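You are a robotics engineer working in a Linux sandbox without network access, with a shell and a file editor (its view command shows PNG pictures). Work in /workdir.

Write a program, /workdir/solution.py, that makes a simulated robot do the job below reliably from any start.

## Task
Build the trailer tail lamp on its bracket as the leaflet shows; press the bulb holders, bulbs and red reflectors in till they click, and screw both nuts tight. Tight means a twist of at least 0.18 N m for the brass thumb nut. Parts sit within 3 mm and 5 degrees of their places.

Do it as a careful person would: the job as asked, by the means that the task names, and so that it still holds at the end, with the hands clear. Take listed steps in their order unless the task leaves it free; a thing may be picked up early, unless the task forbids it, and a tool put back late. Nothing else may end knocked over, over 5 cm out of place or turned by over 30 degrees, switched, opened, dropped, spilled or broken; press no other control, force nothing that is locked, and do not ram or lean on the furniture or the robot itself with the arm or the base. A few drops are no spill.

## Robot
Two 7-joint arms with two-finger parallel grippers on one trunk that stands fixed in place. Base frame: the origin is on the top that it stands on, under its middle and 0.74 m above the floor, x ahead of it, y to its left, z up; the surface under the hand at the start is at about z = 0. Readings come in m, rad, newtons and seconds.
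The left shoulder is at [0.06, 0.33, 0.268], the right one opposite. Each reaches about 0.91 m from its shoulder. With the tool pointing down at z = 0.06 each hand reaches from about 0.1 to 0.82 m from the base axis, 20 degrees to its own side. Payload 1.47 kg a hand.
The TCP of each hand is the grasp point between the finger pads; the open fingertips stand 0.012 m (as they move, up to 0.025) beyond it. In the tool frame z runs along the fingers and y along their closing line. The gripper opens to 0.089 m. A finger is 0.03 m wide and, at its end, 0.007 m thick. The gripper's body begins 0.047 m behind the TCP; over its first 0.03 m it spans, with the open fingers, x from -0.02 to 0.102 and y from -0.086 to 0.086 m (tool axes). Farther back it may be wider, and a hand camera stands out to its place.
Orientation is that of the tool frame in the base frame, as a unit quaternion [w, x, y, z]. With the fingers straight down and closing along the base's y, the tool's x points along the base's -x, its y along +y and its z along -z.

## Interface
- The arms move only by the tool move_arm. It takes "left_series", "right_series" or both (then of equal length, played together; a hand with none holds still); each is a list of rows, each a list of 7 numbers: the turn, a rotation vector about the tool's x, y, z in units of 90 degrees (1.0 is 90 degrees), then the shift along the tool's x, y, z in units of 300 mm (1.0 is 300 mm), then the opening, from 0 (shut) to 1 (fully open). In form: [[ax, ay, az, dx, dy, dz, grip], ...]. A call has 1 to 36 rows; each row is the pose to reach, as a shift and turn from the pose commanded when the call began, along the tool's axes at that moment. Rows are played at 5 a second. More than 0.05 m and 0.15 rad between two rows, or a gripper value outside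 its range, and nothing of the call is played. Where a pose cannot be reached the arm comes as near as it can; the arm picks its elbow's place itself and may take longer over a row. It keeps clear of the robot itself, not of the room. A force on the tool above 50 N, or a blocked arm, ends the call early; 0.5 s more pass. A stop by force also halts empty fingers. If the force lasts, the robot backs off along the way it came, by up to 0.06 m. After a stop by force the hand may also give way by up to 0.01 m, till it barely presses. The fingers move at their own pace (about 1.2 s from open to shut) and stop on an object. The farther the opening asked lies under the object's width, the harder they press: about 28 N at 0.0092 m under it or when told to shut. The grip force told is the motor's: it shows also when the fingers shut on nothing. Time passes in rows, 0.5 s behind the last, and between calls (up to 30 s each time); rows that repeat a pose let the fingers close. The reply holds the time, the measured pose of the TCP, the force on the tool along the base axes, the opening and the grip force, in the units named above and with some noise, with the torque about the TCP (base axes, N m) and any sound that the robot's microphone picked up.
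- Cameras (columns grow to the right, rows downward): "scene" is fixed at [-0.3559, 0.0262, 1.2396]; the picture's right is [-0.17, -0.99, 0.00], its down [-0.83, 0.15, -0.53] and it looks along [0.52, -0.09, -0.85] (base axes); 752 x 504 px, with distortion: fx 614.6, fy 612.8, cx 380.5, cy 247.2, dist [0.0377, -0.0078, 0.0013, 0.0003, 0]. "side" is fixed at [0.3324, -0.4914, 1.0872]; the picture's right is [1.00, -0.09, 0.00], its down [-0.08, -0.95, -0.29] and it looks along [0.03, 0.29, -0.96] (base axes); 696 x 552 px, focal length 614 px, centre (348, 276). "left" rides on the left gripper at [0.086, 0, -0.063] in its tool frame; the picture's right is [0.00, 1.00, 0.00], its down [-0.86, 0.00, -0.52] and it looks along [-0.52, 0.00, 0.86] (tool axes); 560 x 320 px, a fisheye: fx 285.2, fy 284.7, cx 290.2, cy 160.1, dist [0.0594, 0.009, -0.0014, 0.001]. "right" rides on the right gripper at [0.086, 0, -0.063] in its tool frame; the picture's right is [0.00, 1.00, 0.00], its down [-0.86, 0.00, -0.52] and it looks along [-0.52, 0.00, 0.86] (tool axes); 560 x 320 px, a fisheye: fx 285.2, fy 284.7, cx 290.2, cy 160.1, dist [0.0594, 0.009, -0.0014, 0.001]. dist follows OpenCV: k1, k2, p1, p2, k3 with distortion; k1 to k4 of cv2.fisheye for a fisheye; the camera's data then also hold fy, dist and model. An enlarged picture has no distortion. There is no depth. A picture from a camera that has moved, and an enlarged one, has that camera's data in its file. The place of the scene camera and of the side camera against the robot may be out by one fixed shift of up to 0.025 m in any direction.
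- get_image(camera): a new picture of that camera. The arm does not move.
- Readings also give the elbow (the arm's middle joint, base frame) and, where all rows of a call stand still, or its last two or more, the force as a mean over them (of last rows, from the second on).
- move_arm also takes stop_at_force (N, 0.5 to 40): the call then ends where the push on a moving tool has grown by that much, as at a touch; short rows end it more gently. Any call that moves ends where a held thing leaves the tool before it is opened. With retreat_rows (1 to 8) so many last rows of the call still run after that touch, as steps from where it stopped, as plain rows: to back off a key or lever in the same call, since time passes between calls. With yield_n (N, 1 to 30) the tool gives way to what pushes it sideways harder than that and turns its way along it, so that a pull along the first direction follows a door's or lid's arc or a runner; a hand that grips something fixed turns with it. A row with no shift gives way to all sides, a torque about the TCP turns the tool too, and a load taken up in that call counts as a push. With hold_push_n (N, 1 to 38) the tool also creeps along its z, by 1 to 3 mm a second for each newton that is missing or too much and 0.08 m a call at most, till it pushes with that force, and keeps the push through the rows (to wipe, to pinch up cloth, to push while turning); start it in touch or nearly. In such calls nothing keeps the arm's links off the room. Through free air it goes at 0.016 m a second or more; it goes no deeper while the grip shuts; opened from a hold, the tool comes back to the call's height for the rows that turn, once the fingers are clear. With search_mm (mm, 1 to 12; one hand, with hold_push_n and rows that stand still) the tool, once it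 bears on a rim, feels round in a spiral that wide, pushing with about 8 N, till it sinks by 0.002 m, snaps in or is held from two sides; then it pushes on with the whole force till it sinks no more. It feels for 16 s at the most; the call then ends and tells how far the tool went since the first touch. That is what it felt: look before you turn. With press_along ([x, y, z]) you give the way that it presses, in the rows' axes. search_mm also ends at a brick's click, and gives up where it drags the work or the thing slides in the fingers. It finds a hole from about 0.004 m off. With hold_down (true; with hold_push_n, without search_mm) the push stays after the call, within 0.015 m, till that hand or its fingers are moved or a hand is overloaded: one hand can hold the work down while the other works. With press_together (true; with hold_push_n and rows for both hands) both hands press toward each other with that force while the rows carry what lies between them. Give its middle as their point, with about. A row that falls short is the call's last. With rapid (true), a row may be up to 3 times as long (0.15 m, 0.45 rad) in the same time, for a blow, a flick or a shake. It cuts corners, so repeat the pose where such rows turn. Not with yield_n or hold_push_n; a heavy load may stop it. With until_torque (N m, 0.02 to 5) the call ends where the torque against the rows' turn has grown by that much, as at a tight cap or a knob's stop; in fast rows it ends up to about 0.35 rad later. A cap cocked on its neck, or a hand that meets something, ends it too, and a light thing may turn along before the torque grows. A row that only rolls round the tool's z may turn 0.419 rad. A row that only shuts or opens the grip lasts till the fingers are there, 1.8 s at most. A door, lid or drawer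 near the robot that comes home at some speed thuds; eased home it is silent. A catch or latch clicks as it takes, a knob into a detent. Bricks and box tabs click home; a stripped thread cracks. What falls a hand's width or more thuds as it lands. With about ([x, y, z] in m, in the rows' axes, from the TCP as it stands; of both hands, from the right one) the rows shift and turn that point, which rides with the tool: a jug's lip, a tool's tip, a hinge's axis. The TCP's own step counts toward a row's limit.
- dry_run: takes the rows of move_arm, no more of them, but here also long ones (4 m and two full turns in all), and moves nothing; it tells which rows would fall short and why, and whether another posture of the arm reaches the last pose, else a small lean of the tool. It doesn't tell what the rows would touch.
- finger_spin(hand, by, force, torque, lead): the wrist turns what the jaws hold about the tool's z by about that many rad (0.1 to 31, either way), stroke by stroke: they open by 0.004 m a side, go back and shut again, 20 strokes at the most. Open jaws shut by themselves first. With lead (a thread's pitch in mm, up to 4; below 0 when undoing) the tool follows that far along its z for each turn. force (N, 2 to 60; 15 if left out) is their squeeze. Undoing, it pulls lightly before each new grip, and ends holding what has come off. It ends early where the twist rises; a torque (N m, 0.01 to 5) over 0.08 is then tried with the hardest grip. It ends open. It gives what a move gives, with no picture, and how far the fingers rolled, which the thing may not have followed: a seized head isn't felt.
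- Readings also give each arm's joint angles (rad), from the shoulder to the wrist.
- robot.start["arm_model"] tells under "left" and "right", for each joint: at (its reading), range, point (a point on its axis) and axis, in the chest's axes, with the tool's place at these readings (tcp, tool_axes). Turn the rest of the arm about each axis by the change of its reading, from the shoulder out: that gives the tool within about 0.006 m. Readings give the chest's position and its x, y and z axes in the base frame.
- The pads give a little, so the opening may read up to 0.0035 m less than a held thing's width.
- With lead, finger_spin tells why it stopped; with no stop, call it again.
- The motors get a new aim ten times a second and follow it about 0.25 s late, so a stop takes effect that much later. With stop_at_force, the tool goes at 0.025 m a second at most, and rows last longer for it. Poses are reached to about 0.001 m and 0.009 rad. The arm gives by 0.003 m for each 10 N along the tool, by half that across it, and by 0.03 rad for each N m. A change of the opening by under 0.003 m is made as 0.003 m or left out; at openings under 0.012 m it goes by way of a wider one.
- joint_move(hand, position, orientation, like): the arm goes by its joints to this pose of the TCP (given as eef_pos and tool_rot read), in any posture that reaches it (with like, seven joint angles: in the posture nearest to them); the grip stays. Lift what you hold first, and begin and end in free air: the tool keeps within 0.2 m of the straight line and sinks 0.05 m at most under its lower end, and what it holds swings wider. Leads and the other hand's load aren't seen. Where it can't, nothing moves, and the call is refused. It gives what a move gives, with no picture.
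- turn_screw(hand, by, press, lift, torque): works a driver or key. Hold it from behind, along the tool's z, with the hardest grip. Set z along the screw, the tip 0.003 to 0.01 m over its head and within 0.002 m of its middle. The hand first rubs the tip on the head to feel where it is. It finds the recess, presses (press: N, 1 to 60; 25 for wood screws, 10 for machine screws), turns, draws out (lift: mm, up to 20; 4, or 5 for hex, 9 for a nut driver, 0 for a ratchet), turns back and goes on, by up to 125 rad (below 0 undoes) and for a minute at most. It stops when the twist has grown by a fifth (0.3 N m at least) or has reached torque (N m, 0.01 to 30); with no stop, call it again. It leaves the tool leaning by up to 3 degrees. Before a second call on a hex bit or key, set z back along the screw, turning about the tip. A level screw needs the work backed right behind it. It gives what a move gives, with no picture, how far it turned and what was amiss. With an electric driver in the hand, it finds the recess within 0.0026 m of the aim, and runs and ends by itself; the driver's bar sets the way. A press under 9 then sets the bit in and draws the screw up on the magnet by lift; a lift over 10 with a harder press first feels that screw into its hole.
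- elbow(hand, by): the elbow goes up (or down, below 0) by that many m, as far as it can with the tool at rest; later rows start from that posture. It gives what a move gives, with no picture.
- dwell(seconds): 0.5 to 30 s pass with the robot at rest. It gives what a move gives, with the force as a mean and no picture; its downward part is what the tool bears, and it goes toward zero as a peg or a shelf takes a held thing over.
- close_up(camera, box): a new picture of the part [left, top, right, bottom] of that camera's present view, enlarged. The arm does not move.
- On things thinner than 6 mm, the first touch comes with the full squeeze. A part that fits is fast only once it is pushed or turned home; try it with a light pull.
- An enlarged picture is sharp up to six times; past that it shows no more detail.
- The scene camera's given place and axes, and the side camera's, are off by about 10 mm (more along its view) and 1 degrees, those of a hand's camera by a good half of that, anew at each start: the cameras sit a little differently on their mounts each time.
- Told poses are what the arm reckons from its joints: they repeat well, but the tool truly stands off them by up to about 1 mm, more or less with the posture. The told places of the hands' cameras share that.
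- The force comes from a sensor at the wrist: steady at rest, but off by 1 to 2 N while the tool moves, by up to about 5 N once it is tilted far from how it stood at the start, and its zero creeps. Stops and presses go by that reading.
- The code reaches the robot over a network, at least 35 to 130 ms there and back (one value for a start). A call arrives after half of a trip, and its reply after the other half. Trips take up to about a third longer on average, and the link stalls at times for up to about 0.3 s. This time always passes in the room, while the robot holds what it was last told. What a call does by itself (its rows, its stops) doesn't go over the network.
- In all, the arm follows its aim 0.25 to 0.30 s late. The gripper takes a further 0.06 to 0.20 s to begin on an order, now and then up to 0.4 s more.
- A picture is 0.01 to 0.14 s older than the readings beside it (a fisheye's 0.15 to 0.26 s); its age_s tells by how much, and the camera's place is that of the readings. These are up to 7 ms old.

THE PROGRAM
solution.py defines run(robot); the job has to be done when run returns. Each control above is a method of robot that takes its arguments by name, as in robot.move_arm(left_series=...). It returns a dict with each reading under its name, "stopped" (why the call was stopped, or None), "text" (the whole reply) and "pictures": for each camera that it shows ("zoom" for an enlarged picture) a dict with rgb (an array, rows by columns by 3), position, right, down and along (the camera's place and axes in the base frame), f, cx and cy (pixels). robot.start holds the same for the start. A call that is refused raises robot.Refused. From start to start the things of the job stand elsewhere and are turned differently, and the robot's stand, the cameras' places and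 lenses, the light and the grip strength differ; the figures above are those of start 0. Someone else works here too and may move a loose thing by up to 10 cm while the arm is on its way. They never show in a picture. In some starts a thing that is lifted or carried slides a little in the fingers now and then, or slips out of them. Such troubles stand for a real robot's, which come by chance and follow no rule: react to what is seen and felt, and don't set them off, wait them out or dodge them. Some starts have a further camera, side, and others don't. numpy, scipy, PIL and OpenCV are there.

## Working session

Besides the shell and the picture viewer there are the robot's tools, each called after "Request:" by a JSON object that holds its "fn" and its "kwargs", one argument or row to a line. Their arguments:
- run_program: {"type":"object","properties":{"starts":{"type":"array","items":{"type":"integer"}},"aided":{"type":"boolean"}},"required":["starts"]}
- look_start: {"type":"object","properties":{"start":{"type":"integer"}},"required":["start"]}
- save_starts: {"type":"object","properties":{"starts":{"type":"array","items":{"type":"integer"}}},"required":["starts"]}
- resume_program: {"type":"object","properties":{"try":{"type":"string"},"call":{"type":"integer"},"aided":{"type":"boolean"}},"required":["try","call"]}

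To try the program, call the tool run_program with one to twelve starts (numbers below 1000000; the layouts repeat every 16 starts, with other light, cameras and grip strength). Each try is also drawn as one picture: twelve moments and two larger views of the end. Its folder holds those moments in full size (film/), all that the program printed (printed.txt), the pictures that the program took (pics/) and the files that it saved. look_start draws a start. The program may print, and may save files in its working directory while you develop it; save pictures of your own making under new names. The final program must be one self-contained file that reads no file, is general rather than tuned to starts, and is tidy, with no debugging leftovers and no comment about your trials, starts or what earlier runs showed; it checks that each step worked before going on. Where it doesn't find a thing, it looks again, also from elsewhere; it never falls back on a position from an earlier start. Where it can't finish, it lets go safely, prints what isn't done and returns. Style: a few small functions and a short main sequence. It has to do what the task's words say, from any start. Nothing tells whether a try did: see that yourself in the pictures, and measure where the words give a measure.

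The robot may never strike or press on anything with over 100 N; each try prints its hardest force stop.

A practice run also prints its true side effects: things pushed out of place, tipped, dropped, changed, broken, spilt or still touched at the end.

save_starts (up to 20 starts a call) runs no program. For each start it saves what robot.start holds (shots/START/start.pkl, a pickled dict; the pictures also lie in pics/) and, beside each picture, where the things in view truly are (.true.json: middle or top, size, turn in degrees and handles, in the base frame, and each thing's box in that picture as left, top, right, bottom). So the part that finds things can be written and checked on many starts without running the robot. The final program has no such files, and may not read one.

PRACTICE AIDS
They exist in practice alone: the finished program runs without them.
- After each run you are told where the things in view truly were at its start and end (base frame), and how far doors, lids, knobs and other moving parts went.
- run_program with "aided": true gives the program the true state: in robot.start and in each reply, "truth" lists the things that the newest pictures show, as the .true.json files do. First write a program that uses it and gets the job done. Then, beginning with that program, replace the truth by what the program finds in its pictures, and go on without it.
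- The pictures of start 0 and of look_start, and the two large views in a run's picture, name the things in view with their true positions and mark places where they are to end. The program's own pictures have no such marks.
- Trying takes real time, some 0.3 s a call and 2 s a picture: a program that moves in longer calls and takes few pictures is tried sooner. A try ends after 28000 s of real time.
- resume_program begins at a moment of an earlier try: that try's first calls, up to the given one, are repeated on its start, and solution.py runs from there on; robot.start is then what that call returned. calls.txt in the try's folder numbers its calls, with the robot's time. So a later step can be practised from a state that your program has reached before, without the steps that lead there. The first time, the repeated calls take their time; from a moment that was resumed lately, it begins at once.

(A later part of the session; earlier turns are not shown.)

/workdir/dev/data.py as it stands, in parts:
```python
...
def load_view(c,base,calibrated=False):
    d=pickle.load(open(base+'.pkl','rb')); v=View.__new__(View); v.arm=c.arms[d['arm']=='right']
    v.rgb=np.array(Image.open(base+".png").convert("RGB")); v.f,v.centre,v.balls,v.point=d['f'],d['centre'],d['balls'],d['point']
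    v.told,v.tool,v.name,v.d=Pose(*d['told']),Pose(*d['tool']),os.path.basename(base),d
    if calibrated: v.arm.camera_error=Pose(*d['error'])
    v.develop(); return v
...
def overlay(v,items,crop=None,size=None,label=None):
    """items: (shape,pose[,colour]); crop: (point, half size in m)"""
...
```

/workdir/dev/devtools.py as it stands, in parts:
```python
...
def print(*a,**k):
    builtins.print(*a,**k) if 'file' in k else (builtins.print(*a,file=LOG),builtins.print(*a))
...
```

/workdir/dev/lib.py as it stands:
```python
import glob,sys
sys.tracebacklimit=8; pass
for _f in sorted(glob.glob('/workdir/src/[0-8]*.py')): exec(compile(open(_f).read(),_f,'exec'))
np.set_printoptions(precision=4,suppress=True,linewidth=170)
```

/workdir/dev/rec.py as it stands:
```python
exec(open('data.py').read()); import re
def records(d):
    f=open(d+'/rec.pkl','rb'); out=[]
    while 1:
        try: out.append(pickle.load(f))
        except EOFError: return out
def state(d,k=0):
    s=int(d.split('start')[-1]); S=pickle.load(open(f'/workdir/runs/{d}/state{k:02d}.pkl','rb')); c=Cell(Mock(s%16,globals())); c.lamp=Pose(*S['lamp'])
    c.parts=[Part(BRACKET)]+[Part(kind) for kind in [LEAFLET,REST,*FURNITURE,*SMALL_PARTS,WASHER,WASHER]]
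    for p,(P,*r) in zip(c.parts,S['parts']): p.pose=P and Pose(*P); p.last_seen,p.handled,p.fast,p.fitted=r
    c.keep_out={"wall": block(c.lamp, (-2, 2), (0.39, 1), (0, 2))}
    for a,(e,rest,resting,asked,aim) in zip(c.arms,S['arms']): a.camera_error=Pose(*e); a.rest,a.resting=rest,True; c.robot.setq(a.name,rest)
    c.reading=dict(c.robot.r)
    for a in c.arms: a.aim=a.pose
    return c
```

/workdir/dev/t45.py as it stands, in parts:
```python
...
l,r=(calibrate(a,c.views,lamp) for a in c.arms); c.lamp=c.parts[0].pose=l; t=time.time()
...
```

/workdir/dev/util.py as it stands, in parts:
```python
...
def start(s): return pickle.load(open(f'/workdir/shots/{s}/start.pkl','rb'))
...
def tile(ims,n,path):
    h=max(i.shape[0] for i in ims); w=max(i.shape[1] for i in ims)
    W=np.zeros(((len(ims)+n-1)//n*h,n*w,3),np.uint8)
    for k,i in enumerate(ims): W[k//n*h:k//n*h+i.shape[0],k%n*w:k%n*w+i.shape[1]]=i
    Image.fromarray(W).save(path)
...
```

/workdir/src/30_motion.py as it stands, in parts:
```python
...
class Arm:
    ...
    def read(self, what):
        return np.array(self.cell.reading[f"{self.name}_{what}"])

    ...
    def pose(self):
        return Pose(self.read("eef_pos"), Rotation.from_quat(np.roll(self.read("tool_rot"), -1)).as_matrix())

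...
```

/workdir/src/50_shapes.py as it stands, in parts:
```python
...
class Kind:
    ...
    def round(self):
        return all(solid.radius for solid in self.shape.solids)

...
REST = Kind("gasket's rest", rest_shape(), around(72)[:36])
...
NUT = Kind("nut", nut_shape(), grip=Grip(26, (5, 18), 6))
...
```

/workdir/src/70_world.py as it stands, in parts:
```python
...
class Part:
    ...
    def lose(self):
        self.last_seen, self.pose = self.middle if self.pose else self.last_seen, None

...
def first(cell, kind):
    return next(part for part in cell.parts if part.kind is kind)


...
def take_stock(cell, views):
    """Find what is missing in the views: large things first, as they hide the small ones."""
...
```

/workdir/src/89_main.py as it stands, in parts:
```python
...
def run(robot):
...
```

```bash
cd /workdir/dev && export OMP_NUM_THREADS=1 OPENBLAS_NUM_THREADS=1 && cat data.py && cat t7.py && cat t45.py && python3 - <<'E'
import pickle
f=open('/workdir/runs/023_start64/rec.pkl','rb')
n=0
while 1:
    try: r=pickle.load(f)
    except EOFError: break
    if r['control']=='finger_spin':
        print(r['text']); n+=1
        if n>1: break
E
python3 -c "
import pickle;s=pickle.load(open('/workdir/shots/8/start.pkl','rb'));print(list(s))"; grep -l "fingers rolled" -r /workdir/runs/*/printed.txt | head; grep -h "rolled" /workdir/dev/e*.py | head
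```

```text
"""offline access to saved views"""
import pickle,glob,os,types
from PIL import Image
from util import tile
exec(open('/workdir/dev/lib.py').read())
from mock import Mock
def load_view(c,base,calibrated=False):
    d=pickle.load(open(base+'.pkl','rb')); v=View.__new__(View); v.arm=c.arms[d['arm']=='right']
    v.rgb=np.array(Image.open(base+".png").convert("RGB")); v.f,v.centre,v.balls,v.point=d['f'],d['centre'],d['balls'],d['point']
    v.told,v.tool,v.name,v.d=Pose(*d['told']),Pose(*d['tool']),os.path.basename(base),d
    if calibrated: v.arm.camera_error=Pose(*d['error'])
    v.develop(); return v
def load_run(d):
    s=int(d.split('start')[-1].strip('/')); c=Cell(Mock(s%16,globals())); c.dir=d
    c.views=[load_view(c,f[:-4]) for f in sorted(glob.glob(d+'/v0*.pkl'))]
    if os.path.exists(d+'/truth.pkl'): c.truth=pickle.load(open(d+'/truth.pkl','rb'))
    if os.path.exists(d+'/cal.pkl'):
        k=pickle.load(open(d+'/cal.pkl','rb')); c.lamp=Pose(*k['lamp'])
        for a in c.arms: a.camera_error=Pose(*k[a.name])
    return c
def overlay(v,items,crop=None,size=None,label=None):
    """items: (shape,pose[,colour]); crop: (point, half size in m)"""
    im=v.rgb.astype(np.uint8).copy(); o=np.zeros(2); k=1.
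    if crop is not None:
        h=crop[1]*v.f/np.linalg.norm(crop[0]-v.camera.p); o=v.pixels(np.array(crop[0]))-h; k=size/2/h
        im=cv2.warpAffine(im,np.array([[k,0,-o[0]*k],[0,k,-o[1]*k]]),(size,size),flags=cv2.INTER_CUBIC)
    for it in items:
        sh,pose=it[:2]; P=pose@sh.edges(pose.inverse()@v.camera.p)[0]; P=P[v.sees(P)]
        for u in (v.pixels(P)-o)*k: cv2.circle(im,(int(round(u[0]*16)),int(round(u[1]*16))),13,it[2] if len(it)>2 else (0,255,0),-1,cv2.LINE_AA,4)
    cv2.putText(im,v.name if label is None else label,(2,11),0,.38,(255,0,255),1); return im
RUNS=sorted(glob.glob('/workdir/runs/01[56]_start*'))
def plan(v,F,xs,ys,res,grid=.02,z=0):
    X,Y=np.meshgrid(np.arange(*xs,res),np.arange(ys[1],ys[0],-res)); im=sample(v.rgb,v.pixels(F@np.stack([X,Y,X*0+z],-1))).astype(np.uint8); ov=im.copy()
    for x in np.arange(np.ceil(xs[0]/grid),xs[1]/grid)*grid:
        k=int(round((x-xs[0])/res)); cv2.line(ov,(k,0),(k,9999),(0,255,0),1); cv2.putText(im,'%d'%round(x*1000),(k+1,10),0,.33,(255,0,255),1)
    for y in np.arange(np.ceil(ys[0]/grid),ys[1]/grid)*grid:
        k=int(round((ys[1]-y)/res)); cv2.line(ov,(0,k),(9999,k),(0,255,0),1); cv2.putText(im,'%d'%round(y*1000),(1,k-1),0,.33,(255,0,255),1)
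    return cv2.addWeighted(im,.75,ov,.25,0)
exec(open('data.py').read()); import time,sys
from multiprocessing import Pool
def truths(k,T): return [np.array(t['centre']) for t in T if all(w in t['name'] for w in k.split()) and not(k.endswith('bulb') and 'holder' in t['name']) and k!='reflector']
_ex=examine; LOGS=[]
def examine(views,kind,pose,blocks):
    r=_ex(views,kind,pose,blocks)
    if sys._getframe(1).f_locals.get('near') is views: LOGS.append((kind,*r))
    return r
def job(d):
    c=load_run(d); t=time.time(); c.parts=[Part(BRACKET,c.lamp)]+[Part(k) for k in [LEAFLET,REST,*FURNITURE,*SMALL_PARTS,WASHER,WASHER]]
    views=c.views; take_stock(c,views); t=time.time()-t; row={}; out=[]
    for p in c.parts:
        k=p.kind; tr=truths(k.name,c.truth)
        if not p.pose: out.append(k.name+':MISSING')
        elif tr and (e:=min(np.linalg.norm(p.middle-x) for x in tr))>.004: out.append(f'{k.name}:{e*1000:.0f}')
        tr=tr or [q.middle for q in c.parts if q.kind is k and q.pose]
        L=[(s,P@k.shape.middle) for kk,s,P in LOGS if kk is k]
        row[k.name]=(min([max([s for s,m in L if np.linalg.norm(m-x)<.008],default=0) for x in tr],default=0),max([s for s,m in L if all(np.linalg.norm(m-x)>.015 for x in tr)],default=0))
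    ims=[]
    for k in BULBS:
        x=truths(k.name,c.truth)[0]; L=sorted([(s,P) for kk,s,P in LOGS if kk is k],key=lambda f:-f[0]); F=[(s,P) for s,P in L if np.linalg.norm(P@k.shape.middle-x)>.03][:1]; T=[(s,P) for s,P in L if np.linalg.norm(P@k.shape.middle-x)<.008][:1] or [(0,upright(x*[1,1,0])@LYING)]
        for tag,(s,P) in [('F',f) for f in F if f[0]>.4]+[('T',f) for f in T if f[0]<.5]:
            V=sorted([v for v in views if v.sees(P@k.shape.skin).mean()>.5],key=lambda v:np.linalg.norm(v.camera.p-P.p))
            if V: ims.append(overlay(V[0],[(k.shape,P)] if s else [],(P@k.shape.middle,.045),200,f'{d[-2:]} {tag} {k.name[:3]} {s:.2f}'))
    row['ims']=ims
    lf=first(c,LEAFLET).pose; out.append(lf and (c.lamp.inverse()@lf.p).round(3))
    return d[-2:],round(t),out,row
if __name__=='__main__':
    cv2.setNumThreads(1); R=[]
    with Pool(2,maxtasksperchild=1) as p:
        for r in p.imap(job,RUNS[:int(sys.argv[1])]): print(*r[:3],flush=True); R.append(r[3])
    tile(sum([r.pop('ims') for r in R],[])[:32],8,'/tmp/a.png')
    for k in [k for k in R[0] if k.split()[-1] in('bulb','cup','nut','washer','holder')]: print(f'{k:13s}',' '.join(f'{int(r[k][0]*100):2d}/{int(r[k][1]*100):<2d}' for r in R))
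exec(open('data.py').read()); import resource,time,faulthandler; faulthandler.enable()
c=load_run('/workdir/runs/023_start68'); d=c.views[-1].d; lamp=Pose(*d['lamp']); c.lamp=lamp
c.parts=[Part(BRACKET, lamp)] + [Part(kind) for kind in [LEAFLET, REST, *FURNITURE, *SMALL_PARTS, WASHER, WASHER]]
mem=lambda: resource.getrusage(0).ru_maxrss//1024
print('loaded',mem(),[v.rgb.shape for v in c.views][:3],len(c.views))
l,r=(calibrate(a,c.views,lamp) for a in c.arms); c.lamp=c.parts[0].pose=l; t=time.time()
_r=recognise
def recognise(*a): _r(*a); print('rec',round(time.time()-t),mem(),flush=True)
take_stock(c,c.views); print([str(p) for p in c.parts if not p.pose])
clock: 1173.6
left_eef_pos: [0.3655, 0.2996, 0.6914]
left_tool_rot: [0.016, 0.948, -0.047, 0.314]
left_contact_force: [0.4, 0.5, 1.1]
left_mean force: [0.46, 0.39, 1.16]
left_wrist_torque: [-0.09, 0.15, -0.07]
left_gripper_width: 0.0519
left_gripper_force: 0.2
left_joint angles: [0.103, -0.501, -0.002, 1.306, -0.002, 1.696, 0.003]
left_elbow: [-0.0339, 0.34, 0.55]
right_eef_pos: [0.3182, -0.0782, 0.09]
right_tool_rot: [0.002, 0.864, -0.503, 0.0]
right_contact_force: [0.3, -0.1, 0.2]
right_mean force: [0.22, 0.1, 0.01]
right_wrist_torque: [0.03, 0.02, 0.04]
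right_gripper_width: 0.0384
right_gripper_force: 0.1
right_joint angles: [0.403, -0.122, 0.377, 2.615, 0.073, 0.646, 1.773]
right_elbow: [0.0641, -0.307, 0.565]
chest position: [0.0, 0.0, 0.268]
chest axes: [[1.0, 0.0, 0.0], [0.0, 1.0, 0.0], [0.0, 0.0, 1.0]]
fingers rolled: 12.566
strokes: 5
clock: 1227.8
left_eef_pos: [0.3655, 0.2996, 0.6914]
left_tool_rot: [0.016, 0.948, -0.047, 0.314]
left_contact_force: [0.7, 0.4, 1.5]
left_mean force: [0.69, 0.39, 1.38]
left_wrist_torque: [-0.07, 0.22, -0.07]
left_gripper_width: 0.0519
left_gripper_force: 0.1
left_joint angles: [0.103, -0.501, -0.002, 1.306, -0.002, 1.696, 0.003]
left_elbow: [-0.0339, 0.34, 0.55]
right_eef_pos: [0.3176, -0.0778, 0.0871]
right_tool_rot: [0.001, 0.862, -0.508, 0.005]
right_contact_force: [0.2, 0.0, 0.0]
right_mean force: [0.2, 0.11, 0.0]
right_wrist_torque: [0.01, 0.0, 0.04]
right_gripper_width: 0.0384
right_gripper_force: 0.1
right_joint angles: [-0.087, -0.169, 0.885, 2.618, 0.204, 0.641, 1.693]
right_elbow: [0.047, -0.288, 0.5621]
chest position: [0.0, 0.0, 0.268]
chest axes: [[1.0, 0.0, 0.0], [0.0, 1.0, 0.0], [0.0, 0.0, 1.0]]
fingers rolled: 12.566
strokes: 6
['stopped', 'text', 'clock', 'left_eef_pos', 'left_tool_rot', 'left_contact_force', 'left_wrist_torque', 'left_gripper_width', 'left_gripper_force', 'left_joint angles', 'left_elbow', 'right_eef_pos', 'right_tool_rot', 'right_contact_force', 'right_wrist_torque', 'right_gripper_width', 'right_gripper_force', 'right_joint angles', 'right_elbow', 'chest position', 'chest axes', 'pictures', 'arm_model']
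/workdir/runs/013_start8/printed.txt
```

```bash
cd /workdir; grep -n "fingers rolled" runs/013_start8/printed.txt | head -3 | cut -c1-400; cat dev/mock.py; cat dev/lib.py; ls runs/023_start73 | head -30; ls runs/023_start73/film | head -20; free -m; nproc
```

```text
125:  [134] 846s finge l {'by': 6.28, 'lead': 1.25, 'torque': 0.25} p[0.37, 0.0696, 0.0894] F[-0.2, -1.0, 0.2] w0.0388 g0.1 left_mean force: [-0.14, -0.95, -0.07] | fingers rolled: 6.283 | strokes: 4
127:  [136] 898s finge l {'by': 12.56, 'lead': 1.25, 'torque': 0.25} p[0.3696, 0.0697, 0.0869] F[-0.3, -0.9, 0.1] w0.0388 g0.0 left_mean force: [-0.21, -0.97, 0.02] | fingers rolled: 12.566 | strokes: 6
129:  [138] 952s finge l {'by': 12.56, 'lead': 1.25, 'torque': 0.25} p[0.3698, 0.0697, 0.083] F[-0.1, -1.1, -0.2] w0.0396 g0.0 left_mean force: [-0.03, -0.97, -0.27] | fingers rolled: 12.566 | strokes: 6
import pickle,numpy as np
from scipy.spatial.transform import Rotation
class Mock:
    """kinematic stand-in for the robot"""
    class Refused(Exception): pass
    def __init__(self,s,L):
        self.L=L; self.start=pickle.load(open(f'/workdir/shots/{s}/start.pkl','rb'))
        self.r={k:v for k,v in self.start.items() if k not in('pictures','arm_model')}; self.r['stopped']=None; self.r['text']=''
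        self.ch={h:L['Chain'](self.start['arm_model'][h],np.array(self.start['chest position'])) for h in('left','right')}
        for h in self.ch: self.setq(h,np.array(self.r[h+'_joint angles'])); self.start[h+'_eef_pos']=self.r[h+'_eef_pos']; self.start[h+'_tool_rot']=self.r[h+'_tool_rot']
    def setq(self,h,q):
        P=self.ch[h].poses(q[None])[0]; self.r[h+'_joint angles']=q.tolist(); self.r[h+'_eef_pos']=P.p.tolist(); self.r[h+'_tool_rot']=np.roll(Rotation.from_matrix(P.R).as_quat(),1).tolist()
    def joint_move(self,hand,position,orientation,like):
        self.r['clock']+=1.2+np.abs(np.array(like)-self.r[hand+'_joint angles']).max(); self.setq(hand,np.array(like)); return dict(self.r)
    def dwell(self,seconds): self.r['clock']+=seconds; return dict(self.r)
    def dry_run(self,**k): return dict(text='all fine')
    def move_arm(self,**k):
        for h in self.ch:
            if h+'_series' in k:
                rows=np.array(k[h+'_series']); q=np.array(self.r[h+'_joint angles']); P=self.ch[h].poses(q[None])[0]
                g=P@self.L['Pose'](rows[-1,3:6]*.3,self.L['turn'](rows[-1,:3]*np.pi/2)); qq,ok=self.ch[h].solve([g],[q])
                if not ok[0]: print('   mock: falls short',g.p)
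                self.setq(h,qq[0]); self.r[h+'_gripper_width']=rows[-1,6]*.089; self.r['clock']+=.6+.2*len(rows)
        return dict(self.r)
    def close_up(self,camera,box):
        q=np.array(self.r[camera+'_joint angles']); C=self.ch[camera].poses(q[None])[0]@self.L['CAMERA']; self.r['clock']+=.2
        return dict(text='',pictures=dict(zoom=dict(rgb=np.zeros((560,560,3),np.uint8),f=450.,cx=280.,cy=280.,position=C.p,right=C.R[:,0],down=C.R[:,1],along=C.R[:,2])))
import glob,sys
sys.tracebacklimit=8; pass
for _f in sorted(glob.glob('/workdir/src/[0-8]*.py')): exec(compile(open(_f).read(),_f,'exec'))
np.set_printoptions(precision=4,suppress=True,linewidth=170)
calls.txt
film
film.png
log.txt
pics
printed.txt
rec.pkl
solution.py
state00.pkl
state01.pkl
state02.pkl
state03.pkl
state04.pkl
state05.pkl
state06.pkl
state07.pkl
state08.pkl
state09.pkl
state10.pkl
state11.pkl
state12.pkl
state13.pkl
state14.pkl
state15.pkl
state16.pkl
stock0066.pkl
stock0574.pkl
stock0577.pkl
v0004.pkl
v0004.png
00_0s.png
01_39s.png
02_65s.png
03_104s.png
04_185s.png
05_232s.png
06_333s.png
07_415s.png
08_573s.png
09_782s.png
10_868s.png
11_1010s.png
               total        used        free      shared  buff/cache   available
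Mem:            3984         328        3707          13         145        3656
Swap:              0           0           0
2
```

```bash
cd /workdir/dev && export OMP_NUM_THREADS=1 OPENBLAS_NUM_THREADS=1 && (timeout 400 python3 t45.py > /tmp/t45.txt 2>&1 &) ; cat > t49.py <<'E'
exec(open('rec.py').read())
c=state('023_start73',16); nut=[p for p in c.parts if p.kind is NUT]
print([p.middle for p in nut])
import subprocess
print(subprocess.run('W=200 ./lg.sh 023_start73 16 | head -60',shell=True,capture_output=True,text=True).stdout)
E
timeout 300 python3 t49.py; cat lg.sh; sleep 60; cat /tmp/t45.txt
```

```text
[array([0.3877, 0.3067, 0.0112]), array([0.0854, 0.2157, 0.0121])]
#### STEP 16 nut at call 558 clock 966
plan_next: == nut FIT right cost0.5 slants .00 .00 open0.044 twist[. . .] from [.3877 .3067 .0022] to [.32   .0701 .065 ] hold [.     .     .0289]
  [559] 969s m r  p[.3192,-.1701,.1385] F[-.4,.9,-.2] w0.044 
  [560] 975s joint r  p[.3871,.3072,.1005] F[-.3,.6,.1] w0.044 
examine: v0562 nut .87 moved [-3.1  1.1  .2] -> [.3846 .3078 .0002] yaw2.618 tilt0.000
  [563] 977s m r  p[.3842,.3079,.0797] F[-.6,1.2,.2] w0.044 
  [564] 978s m r  p[.3853,.3082,.0776] F[-.3,1.0,-.1] w0.044 
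  [565] 979s m r  p[.3844,.3077,.0795] F[-.7,.8,-.1] w0.044 
  [566] 982s m r feel5 p[.3847,.3078,.0287] F[-.4,.6,-.5] w0.044 
  [567] 984s m r  p[.3846,.3074,.0291] F[-.6,.6,.2] w0.0252 
  [568] 985s m r  p[.3849,.3079,.0887] F[-.8,1.0,-.6] w0.0252 
  [569] 987s joint r  p[.3776,.216,.1496] F[.7,.5,1.2] w0.0 stopped (right hand): the held thing left the tool
the nut slipped out of the fingers; trying again
  [570] 989s m l  p[.3288,.4763,.6926] F[.1,-1.2,-1.1] w0.0 
  [571] 990s m r  p[.3756,.2161,.1658] F[-.4,.7,.1] w0.0 
  [572] 992s joint r  p[.3985,.1804,.2196] F[-.8,1.1,-.3] w0.0 
take_stock: missing nut | hunches 
  [575] 1001s joint r  p[.3423,.1958,.2194] F[-.5,.8,.1] w0.0 
take_stock: missing nut | hunches 
  [578] 1009s joint r  p[.3437,.1091,.2198] F[-.1,.9,-.1] w0.0 

#!/bin/bash
# lg.sh run fromstep tostep : compact log of steps
d=$(ls -d /workdir/runs/*$1 | tail -1); awk -v a=$2 -v b=${3:-$2} '/^#### STEP/{s=$3+0;on=1} on&&s>=a&&s<=b' $d/log.txt | grep -v "^  picture" | sed -e "s/stopped in row [0-9]* ([a-z]* hand): //; s/{'stop_at_force': \([0-9.]*\)}/feel\1/; s/the [a-z]* tool went since the first touch/went/; s/move_/m/; s/'hold_push_n'/push/; s/'search_mm'/s/; s/np.float64//g; s/\([[, ]-\?\)0\./\1./g" | cut -c1-${W:-190}
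loaded 236 [(560, 560, 3), (560, 560, 3), (560, 560, 3)] 20
rec 2 265
rec 17 347
rec 17 347
rec 50 347
['orange bulb']
```

```bash
cd /workdir/dev && export OMP_NUM_THREADS=1 OPENBLAS_NUM_THREADS=1 && cat > t49.py <<'E'
exec(open('rec.py').read())
ims=[]
for run,k,names in (('023_start73',16,['v0574','v0577','v0580']),):
  for name in names:
    c=state(run,k); nut=[p for p in c.parts if p.kind is NUT][0]; nut.lose(); nut.handled=True
    if not os.path.exists(f'/workdir/runs/{run}/{name}.pkl'): continue
    v=load_view(c,f'/workdir/runs/{run}/{name}',True)
    _e=examine; L=[]
    def examine(views,kind,*a,**k):
        r=_e(views,kind,*a,**k)
        if kind is NUT: L.append(r)
        return r
    take_stock(c,[v]); examine=_e
    print(name,nut.pose and (nut.middle,nut.pose.tilt),[(round(s,2),(p@NUT.shape.middle).round(3),round(p.tilt,2)) for s,p in sorted(L,key=lambda f:-f[0])[:4]])
    rest=first(c,REST)
    ims.append(overlay(v,[(NUT.shape,p) for s,p in sorted(L,key=lambda f:-f[0])[:1]]+[(REST.shape,rest.pose,(255,0,0))]))
tile(ims,3,'/tmp/a.png')
E
timeout 300 python3 t49.py
```

```text
v0574 (array([0.3895, 0.1815, 0.0099]), np.float64(3.141592638688632)) [(np.float64(0.79), array([0.389, 0.182, 0.01 ]), np.float64(3.14)), (np.float64(0.79), array([0.389, 0.182, 0.01 ]), np.float64(3.14)), (np.float64(0.76), array([0.39 , 0.181, 0.007]), np.float64(0.0)), (np.float64(0.75), array([0.39 , 0.181, 0.006]), np.float64(0.0))]
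v0577 (array([0.3892, 0.1815, 0.009 ]), np.float64(3.1415926325163688)) [(np.float64(0.87), array([0.389, 0.181, 0.009]), np.float64(3.14)), (np.float64(0.87), array([0.389, 0.181, 0.009]), np.float64(3.14)), (np.float64(0.77), array([0.388, 0.181, 0.006]), np.float64(0.0)), (np.float64(0.76), array([0.388, 0.181, 0.007]), np.float64(0.0))]
v0580 (array([0.3898, 0.1821, 0.0084]), np.float64(3.1415926325163688)) [(np.float64(0.81), array([0.39 , 0.182, 0.008]), np.float64(3.14)), (np.float64(0.81), array([0.39 , 0.182, 0.009]), np.float64(3.14)), (np.float64(0.79), array([0.389, 0.181, 0.006]), np.float64(0.0)), (np.float64(0.78), array([0.388, 0.18 , 0.007]), np.float64(0.0))]
```

View /tmp/a.png

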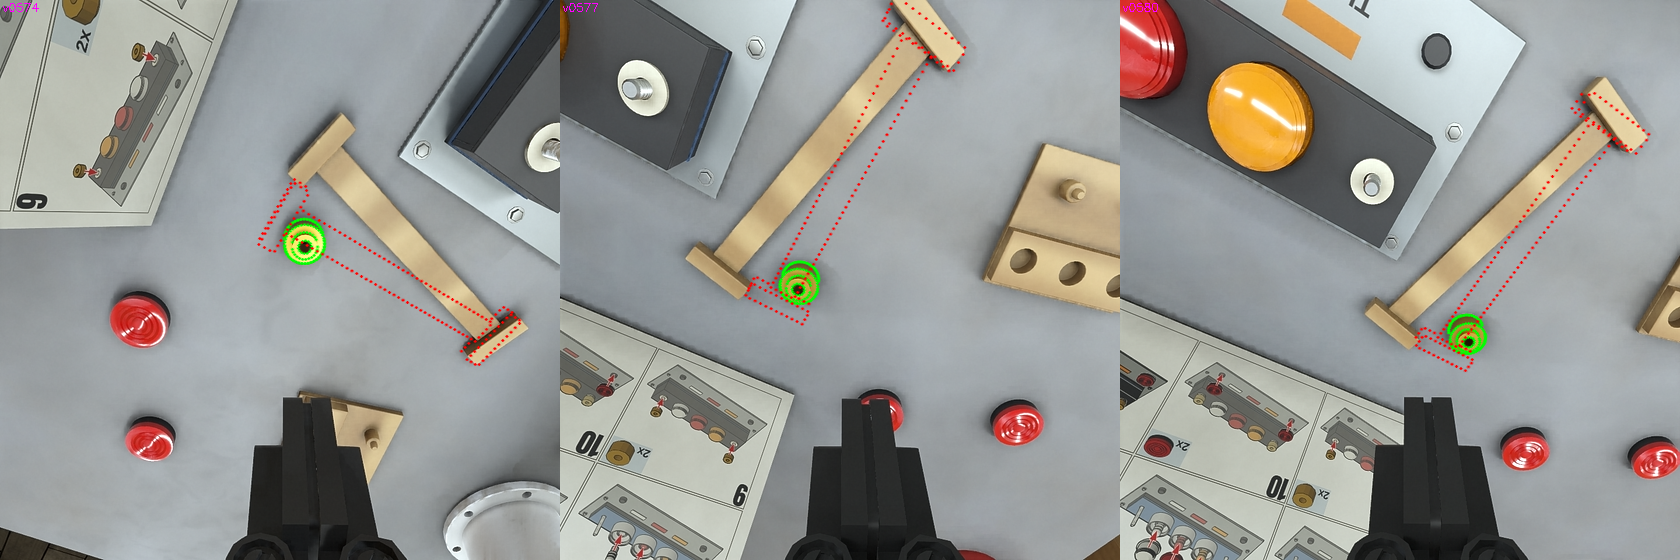

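```bash
cd /workdir/dev; grep -H "slipped\|left the tool" ../runs/0{17,18,19,20,21,22,23}_*/log.txt | cut -c1-220; W=170 ./lg.sh 023_start74 16 17 | grep -B12 -A6 "slipped"; for d in ../runs/0{17,20,21,22,23}_*; do echo -n "$(basename $d): carries $(grep -c '^check_load' $d/log.txt) slides: "; grep '^check_load' $d/log.txt | python3 -c "
import sys,re
o=[]
for l in sys.stdin:
    m=re.search(r'(v\d+) shift \[(.*?)\]',l); v=[float(x) for x in m[2].split()]
    if max(map(abs,v))>2.5: o.append((m[1],v))
print(o)"; done
```

```text
../runs/017_start15/log.txt:  [163] 285s move_ l  p[0.4036,0.1631,0.0624] F[-0.4,0.4,0.3] w0.0119 stopped in row 9 (left hand): the held thing left the tool
../runs/017_start15/log.txt:  [179] 312s move_ l  p[0.3995,0.1664,0.0579] F[-1.5,1.1,2.8] w0.0119 stopped in row 1 (left hand): the held thing left the tool
../runs/020_start48/log.txt:  [201] 324s joint r  p[0.1925,-0.1867,0.1146] F[0.1,-0.3,-0.2] w0.0 stopped (right hand): the held thing left the tool
../runs/020_start56/log.txt:  [136] 258s move_ l  p[0.1904,0.2673,0.0534] F[0.9,0.2,1.1] w0.0 stopped in row 1 (left hand): the held thing left the tool
../runs/023_start73/log.txt:  [569] 987s joint r  p[0.3776,0.216,0.1496] F[0.7,0.5,1.2] w0.0 stopped (right hand): the held thing left the tool
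../runs/023_start73/log.txt:the nut slipped out of the fingers; trying again
../runs/023_start74/log.txt:  [643] 1247s move_ l  p[0.4872,0.4296,0.0892] F[-0.6,-0.1,0.3] w0.0 stopped in row 4 (left hand): the held thing left the tool
../runs/023_start74/log.txt:the nut slipped out of the fingers; trying again
plan_next: == nut FIT left cost0.1 slants .00 .00 open0.044 twist[. . .] from [.4881 .4294 .0011] to [ .3708 -.1698  .065 ] hold [.     .     .0289]
  [632] 1235s m l  p[.5088,.3932,.2198] F[-.6,-.5,.3] w0.0444 
  [633] 1236s joint l  p[.488,.4296,.1002] F[-.5,-.2,.3] w0.0444 
examine: v0635 nut .84 moved [-1.3  .2  .2] -> [.4867 .4295 .0002] yaw-0.524 tilt0.000
  [636] 1238s m l  p[.4863,.4298,.0789] F[-.6,.0,.2] w0.0444 
  [637] 1239s m l  p[.4877,.4291,.0793] F[-.8,-.2,.3] w0.0444 
  [638] 1240s m l  p[.4861,.43,.079] F[-.6,-.1,.4] w0.0444 
  [639] 1243s m l feel5 p[.4862,.4297,.0288] F[-.7,-.2,.5] w0.0444 
  [640] 1243s m l  p[.4874,.4292,.0288] F[-.7,-.1,.5] w0.0444 
  [641] 1244s m l  p[.4868,.4299,.0296] F[-.7,-.1,.3] w0.0444 
  [642] 1246s m l  p[.4867,.4294,.0294] F[-.9,-.1,.5] w0.026 
  [643] 1247s m l  p[.4872,.4296,.0892] F[-.6,-.1,.3] w0.0 the held thing left the tool
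the nut slipped out of the fingers; trying again
  [644] 1248s m l  p[.4879,.4291,.0995] F[-.5,-.1,.4] w0.0 
  [645] 1249s m r  p[.3285,-.4764,.6929] F[.3,-1.4,-.2] w0.0384 
  [646] 1250s joint l  p[.523,.409,.2196] F[-.5,-.2,.3] w0.0 
take_stock: missing nut | hunches 
  [649] 1255s joint l  p[.5075,.4663,.2202] F[-.5,-.2,.4] w0.0 
take_stock: missing  | hunches 
017_start15: carries 7 slides: 017_start2: carries 8 slides: 017_start4: carries 2 slides: 017_start8: carries 4 slides: 020_start48: carries 3 slides: []
020_start50: carries 25 slides: []
020_start51: carries 15 slides: []
020_start53: carries 28 slides: []
020_start56: carries 30 slides: [('v0546', [0.0, -0.6, 5.5]), ('v0731', [0.1, 0.2, 2.7])]
021_start2: carries 0 slides: []
021_start5: carries 0 slides: []
021_start8: carries 0 slides: []
022_start38: carries 0 slides: []
023_start64: carries 24 slides: []
023_start65: carries 0 slides: []
023_start67: carries 0 slides: []
023_start68: carries 0 slides: []
023_start70: carries 21 slides: []
023_start73: carries 19 slides: []
023_start74: carries 24 slides: []
023_start75: carries 23 slides: []
023_start76: carries 0 slides: []
023_start77: carries 23 slides: [('v0452', [0.0, 1.0, 5.2])]
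023_start78: carries 23 slides: []
023_start79: carries 24 slides: [('v0529', [-0.2, -0.6, 6.8])]Traceback (most recent call last):
  File "<string>", line 5, in <module>
    m=re.search(r'(v\d+) shift \[(.*?)\]',l); v=[float(x) for x in m[2].split()]
                                                                   ~^^^
TypeError: 'NoneType' object is not subscriptable
Traceback (most recent call last):
  File "<string>", line 5, in <module>
    m=re.search(r'(v\d+) shift \[(.*?)\]',l); v=[float(x) for x in m[2].split()]
                                                                   ~^^^
TypeError: 'NoneType' object is not subscriptable
Traceback (most recent call last):
  File "<string>", line 5, in <module>
    m=re.search(r'(v\d+) shift \[(.*?)\]',l); v=[float(x) for x in m[2].split()]
                                                                   ~^^^
TypeError: 'NoneType' object is not subscriptable
Traceback (most recent call last):
  File "<string>", line 5, in <module>
    m=re.search(r'(v\d+) shift \[(.*?)\]',l); v=[float(x) for x in m[2].split()]
                                                                   ~^^^
TypeError: 'NoneType' object is not subscriptable
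```

```bash
cd /workdir/runs; for d in 020_start48 020_start56; do grep -B22 "left the tool" $d/log.txt | grep -v picture | grep "plan_next\|STEP\|left the" | cut -c1-200; grep -A25 "left the tool" $d/log.txt | grep -v "^  " | cut -c1-200 | head -8; done; for x in 020_start56:v0546 023_start77:v0452 023_start79:v0529; do grep -B30 "check_load: ${x#*:}" ${x%:*}/log.txt | grep plan_next | tail -1 | cut -c1-80; done; cat ../dev/e13.py; cat ../dev/t20.py
```

```text
plan_next: == orange holder FIT right cost2.2 slants 0.00 0.00 open0.042 from [ 0.1312 -0.2126 -0.0001] to [ 0.3587 -0.1191  0.0115] hold [0.     0.     0.0409]
  [201] 324s joint r  p[0.1925,-0.1867,0.1146] F[0.1,-0.3,-0.2] w0.0 stopped (right hand): the held thing left the tool
the right arm finds no way; trying again
take_stock: missing orange holder | hunches orange bulb 0.36 [ 0.665 -0.824], orange bulb 0.30 [ 1.107 -0.375]
take_stock: missing orange holder | hunches orange bulb 0.36 [ 0.665 -0.824], orange bulb 0.30 [ 1.107 -0.375]
take_stock: missing orange holder | hunches orange bulb 0.36 [ 0.665 -0.824], orange bulb 0.30 [ 1.107 -0.375]
take_stock: missing orange holder | hunches orange bulb 0.36 [ 0.665 -0.824], orange bulb 0.30 [ 1.107 -0.375]
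take_stock: missing orange holder | hunches orange bulb 0.36 [ 0.665 -0.824], orange bulb 0.30 [ 1.107 -0.375]
take_stock: missing orange holder | hunches orange bulb 0.36 [ 0.665 -0.824], orange bulb 0.30 [ 1.107 -0.375]
take_stock: missing orange holder | hunches orange bulb 0.36 [ 0.665 -0.824], orange bulb 0.30 [ 1.107 -0.375]
plan_next: == orange holder FIT left cost1.6 slants 0.00 0.00 open0.042 from [ 0.1911  0.2673 -0.0024] to [0.3698 0.0107 0.0115] hold [0.     0.     0.0409]
  [136] 258s move_ l  p[0.1904,0.2673,0.0534] F[0.9,0.2,1.1] w0.0 stopped in row 1 (left hand): the held thing left the tool
the fingers did not close on the orange holder; trying again
plan_next: == orange holder FIT right cost1.8 slants 0.39 0.39 open0.042 from [ 0.19    0.2676 -0.0004] to [0.3698 0.0107 0.0115] hold [0.0012 0.     0.0448]
examine: v0146 orange holder 0.01 moved [-1.6 -1.3  0. ] -> [0.1884 0.2662 0.    ] yaw2.356 tilt0.000
take_stock: missing  | hunches 
plan_next: == orange holder FIT right cost4.9 slants 1.06 0.20 open0.042 from [0.1972 0.2577 0.0085] to [0.3698 0.0107 0.0115] hold [-0.0154  0.      0.0449]
examine: v0150 orange holder 0.83 moved [-0.3  1.6  0.2] -> [0.1968 0.2593 0.0072] yaw-0.674 tilt1.228
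plan_next: == orange holder FIT right cost5.1 slants 1.05 0.20 open0.042 from [0.1968 0.2593 0.0072] to [0.3698 0.0107 0.0115] hold [-0.0153  0.      0.0444]
examine: v0154 orange holder 0.81 moved [-0.1 -0.1  0.2] -> [0.1967 0.2592 0.0072] yaw-0.672 tilt1.223
plan_next: == white bulb FIT left cost0.5 slants 0.00 0.00 open0.037 from [0.500
plan_next: == white bulb FIT left cost1.1 slants 0.00 0.00 open0.037 twist[0. 0.
plan_next: == cover FIT right cost0.1 slants 0.00 0.00 open0.078 twist[0. 0. 0.]
import re
def world(robot,d):
    d='/workdir/runs/'+d; c=Cell(robot); c.n=0; c.lamp=Pose(*pickle.load(open(d+'/cal.pkl','rb'))['lamp'])
    c.parts=[Part(BRACKET,c.lamp)]+[Part(k) for k in [LEAFLET,REST,*FURNITURE,*SMALL_PARTS,WASHER,WASHER]]
    for p,(n,P) in zip(c.parts,pickle.load(open(d+'/stock.pkl','rb'))): p.pose=P and Pose(*P)
    c.keep_out={"wall": block(c.lamp, (-2, 2), (0.39, 1), (0, 2))}
    for a in c.arms: a.choose_rest()
    return c
def dry(a,poses,opening):
    rows=[[*(turn_vector(a.aim.R.T@g.R)/(np.pi/2)),*((g.p-a.aim.p)@a.aim.R/.3),opening/FULL_OPEN] for g in poses]
    try: return a.cell.robot.dry_run(**{a.name+'_series':np.array(rows).tolist()})['text']
    except a.cell.robot.Refused as e: return 'REFUSED '+str(e)
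def run(robot):
    LIMIT.update(total=90000,step=90000)
    c=world(robot,'016_start38'); rng=np.random.default_rng(1); F=open('dry.pkl','wb'); foot=np.array([.06,-.33,0]); t0=time.time()
    for k in range(36):
        a=c.arms[k>=18]
        while 1:
            bearing=rng.uniform(-.3,1.2) if k<18 else rng.uniform(-1.3,.6); yaw=rng.uniform(-np.pi,np.pi); lean=rng.choice([0,.3,.6,.9,1.1])*rng.choice([-1,1])
            t=downward(foot+level(bearing)*.2+UP*.14,yaw,lean)
            if lean and t.R[:,2]@level(bearing)>-.3*np.sin(abs(lean)): continue
            n,cost,q=reach(a,[t.shifted(-UP*.02)],[UP*.02],(.049,),[])
            if len(n) and cost.min()<2.5: break
        opening=rng.choice([.016,.049]); a.set_fingers(opening)
        try:
            if not a.travel(q[np.argmin(cost)],2): continue
        except Trouble as e: log(e); continue
        for j in range(14):
            z=rng.choice([.025,.035,.05,.08,.11]); y=yaw+rng.uniform(-.35,.35); l=lean+rng.uniform(-.15,.15); b=bearing+rng.uniform(-.2,.2); o=opening if j<11 else .089
            line=[downward(foot+level(b)*r+UP*z,y,l) for r in [.2,*np.linspace(.16,.075,35)]]
            txt=dry(a,line,o); pickle.dump(dict(arm=a.name,q=a.joints,opening=opening,asked=o,line=[(p.p,p.R) for p in line],text=txt),F); F.flush()
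            if j==0: log(k,a.name,round(time.time()-t0),re.sub(r'(, \d+){3,}','..',txt))
        a.shunned=a.shunned[:1]
"""planner on recorded layouts"""
exec(open('data.py').read()); import time,sys
from multiprocessing import Pool
def world(d):
    s=int(d.split('start')[-1]); c=Cell(Mock(s%16,globals())); c.lamp=Pose(*pickle.load(open(d+'/cal.pkl','rb'))['lamp'])
    c.parts=[Part(BRACKET,c.lamp)]+[Part(k) for k in [LEAFLET,REST,*FURNITURE,*SMALL_PARTS,WASHER,WASHER]]; T=pickle.load(open(d+'/truth.pkl','rb'))
    for p,(n,P) in zip(c.parts,pickle.load(open(d+'/stock.pkl','rb'))):
        p.pose=P and Pose(*P)
        if not P and p.kind is not REST and 'bulb' not in n:
            ok=c.lamp@grid((-.5,.5),(-.3,.3),.05); ok=ok[gap(np.c_[ok,np.full(len(ok),.07)][:,None],c.own+c.blocks())>0]; p.pose=upright(ok[np.argmin(np.linalg.norm(ok-[.5,0,0],axis=1))])
        if 'bulb' in n:
            t=[t for t in T if t['name']==n.replace(' ',' lamp ')][0]
            if not P or np.linalg.norm(p.middle-t['centre'])>.01: p.pose=upright(np.array(t['centre'])-[0,0,.0095],np.radians(t['yaw']))@LYING
    lf=c.parts[1]
    if (c.lamp.inverse()@lf.pose.p)[1]>.3: lf.pose=c.lamp@upright([-.069,.176,0])
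    c.keep_out={"wall": block(c.lamp, (-2, 2), (0.39, 1), (0, 2))}
    for a in c.arms: a.choose_rest()
    return c
def job(d):
    c=world(d); out=[]; t0=time.time()
    for st in STEPS:
        part=min([p for p in c.parts if p.kind is st.kind and not p.fitted],key=lambda p:np.linalg.norm(p.middle-st.seat(c.lamp).p)); s=st.kind.name.split()[-1][:4]; t=time.time(); whim=0; note=False
        try:
            for k in range(6):
                plan,fitting=plan_next(c,part,st,whim); a=plan.arm; s+=f' {a.name[0]}{plan.cost:.1f}'+(f'/{slant(plan.source@plan.hold):.1f}' if slant(plan.source@plan.hold)>.05 else '')+(f'\\{slant(plan.target@plan.hold):.1f}' if slant(plan.target@plan.hold)>.05 else '')
                note|=plan.cost>3.5
                try:
                    a.plan=plan; a.set_fingers(plan.opening); go(a,plan.above_source); a.move(plan.source@plan.grab); a.set_fingers(plan.width); a.load,a.in_hand,part.pose=part,plan.hold.inverse(),None
                    a.move(raised(a.aim,.06)); go(a,plan.above_target); a.move(plan.target@plan.hold); let_go(a); part.pose=plan.target
                except Trouble as e: s+=' NOWAY'+'+'*bool(a.load); a.load=None; part.pose=plan.source; whim+=.3; note=True; continue
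                if fitting: break
            else: s+=' LOOP'; note=True
            part.pose=st.seat(c.lamp)
            if st.finish is press_home: a,T=work_above(c,part,part.pose.p[2]+st.kind.shape.skin[:,2].max(),st.fingers,np.arange(-3,7)*.2); s+=f" P{a.name[0]}{slant(T):.1f}"; note|=slant(T)>.3
            if st.finish is screw_tight: a,T=work_above(c,part,part.pose.p[2]+.014,.036); s+=f" S{a.name[0]}"+"f"*int(abs(a.joints[4])>2)
        except (Trouble,Stuck) as e:
            s+=f' FAIL({e}) at {part.pose and part.pose.p.round(3)}'; note=True
            for a in c.arms: a.load=None
        part.pose,part.fitted=st.seat(c.lamp),True
        if note: out.append(s+(f' [{time.time()-t:.0f}s]' if time.time()-t>20 else ''))
    return d[-2:],round(time.time()-t0),'; '.join(out)
if __name__=='__main__':
    with Pool(2,maxtasksperchild=1) as p:
        for r in p.imap(job,[r for r in RUNS if r[-2:] in sys.argv[1:]] or RUNS): print(*r,flush=True)
```

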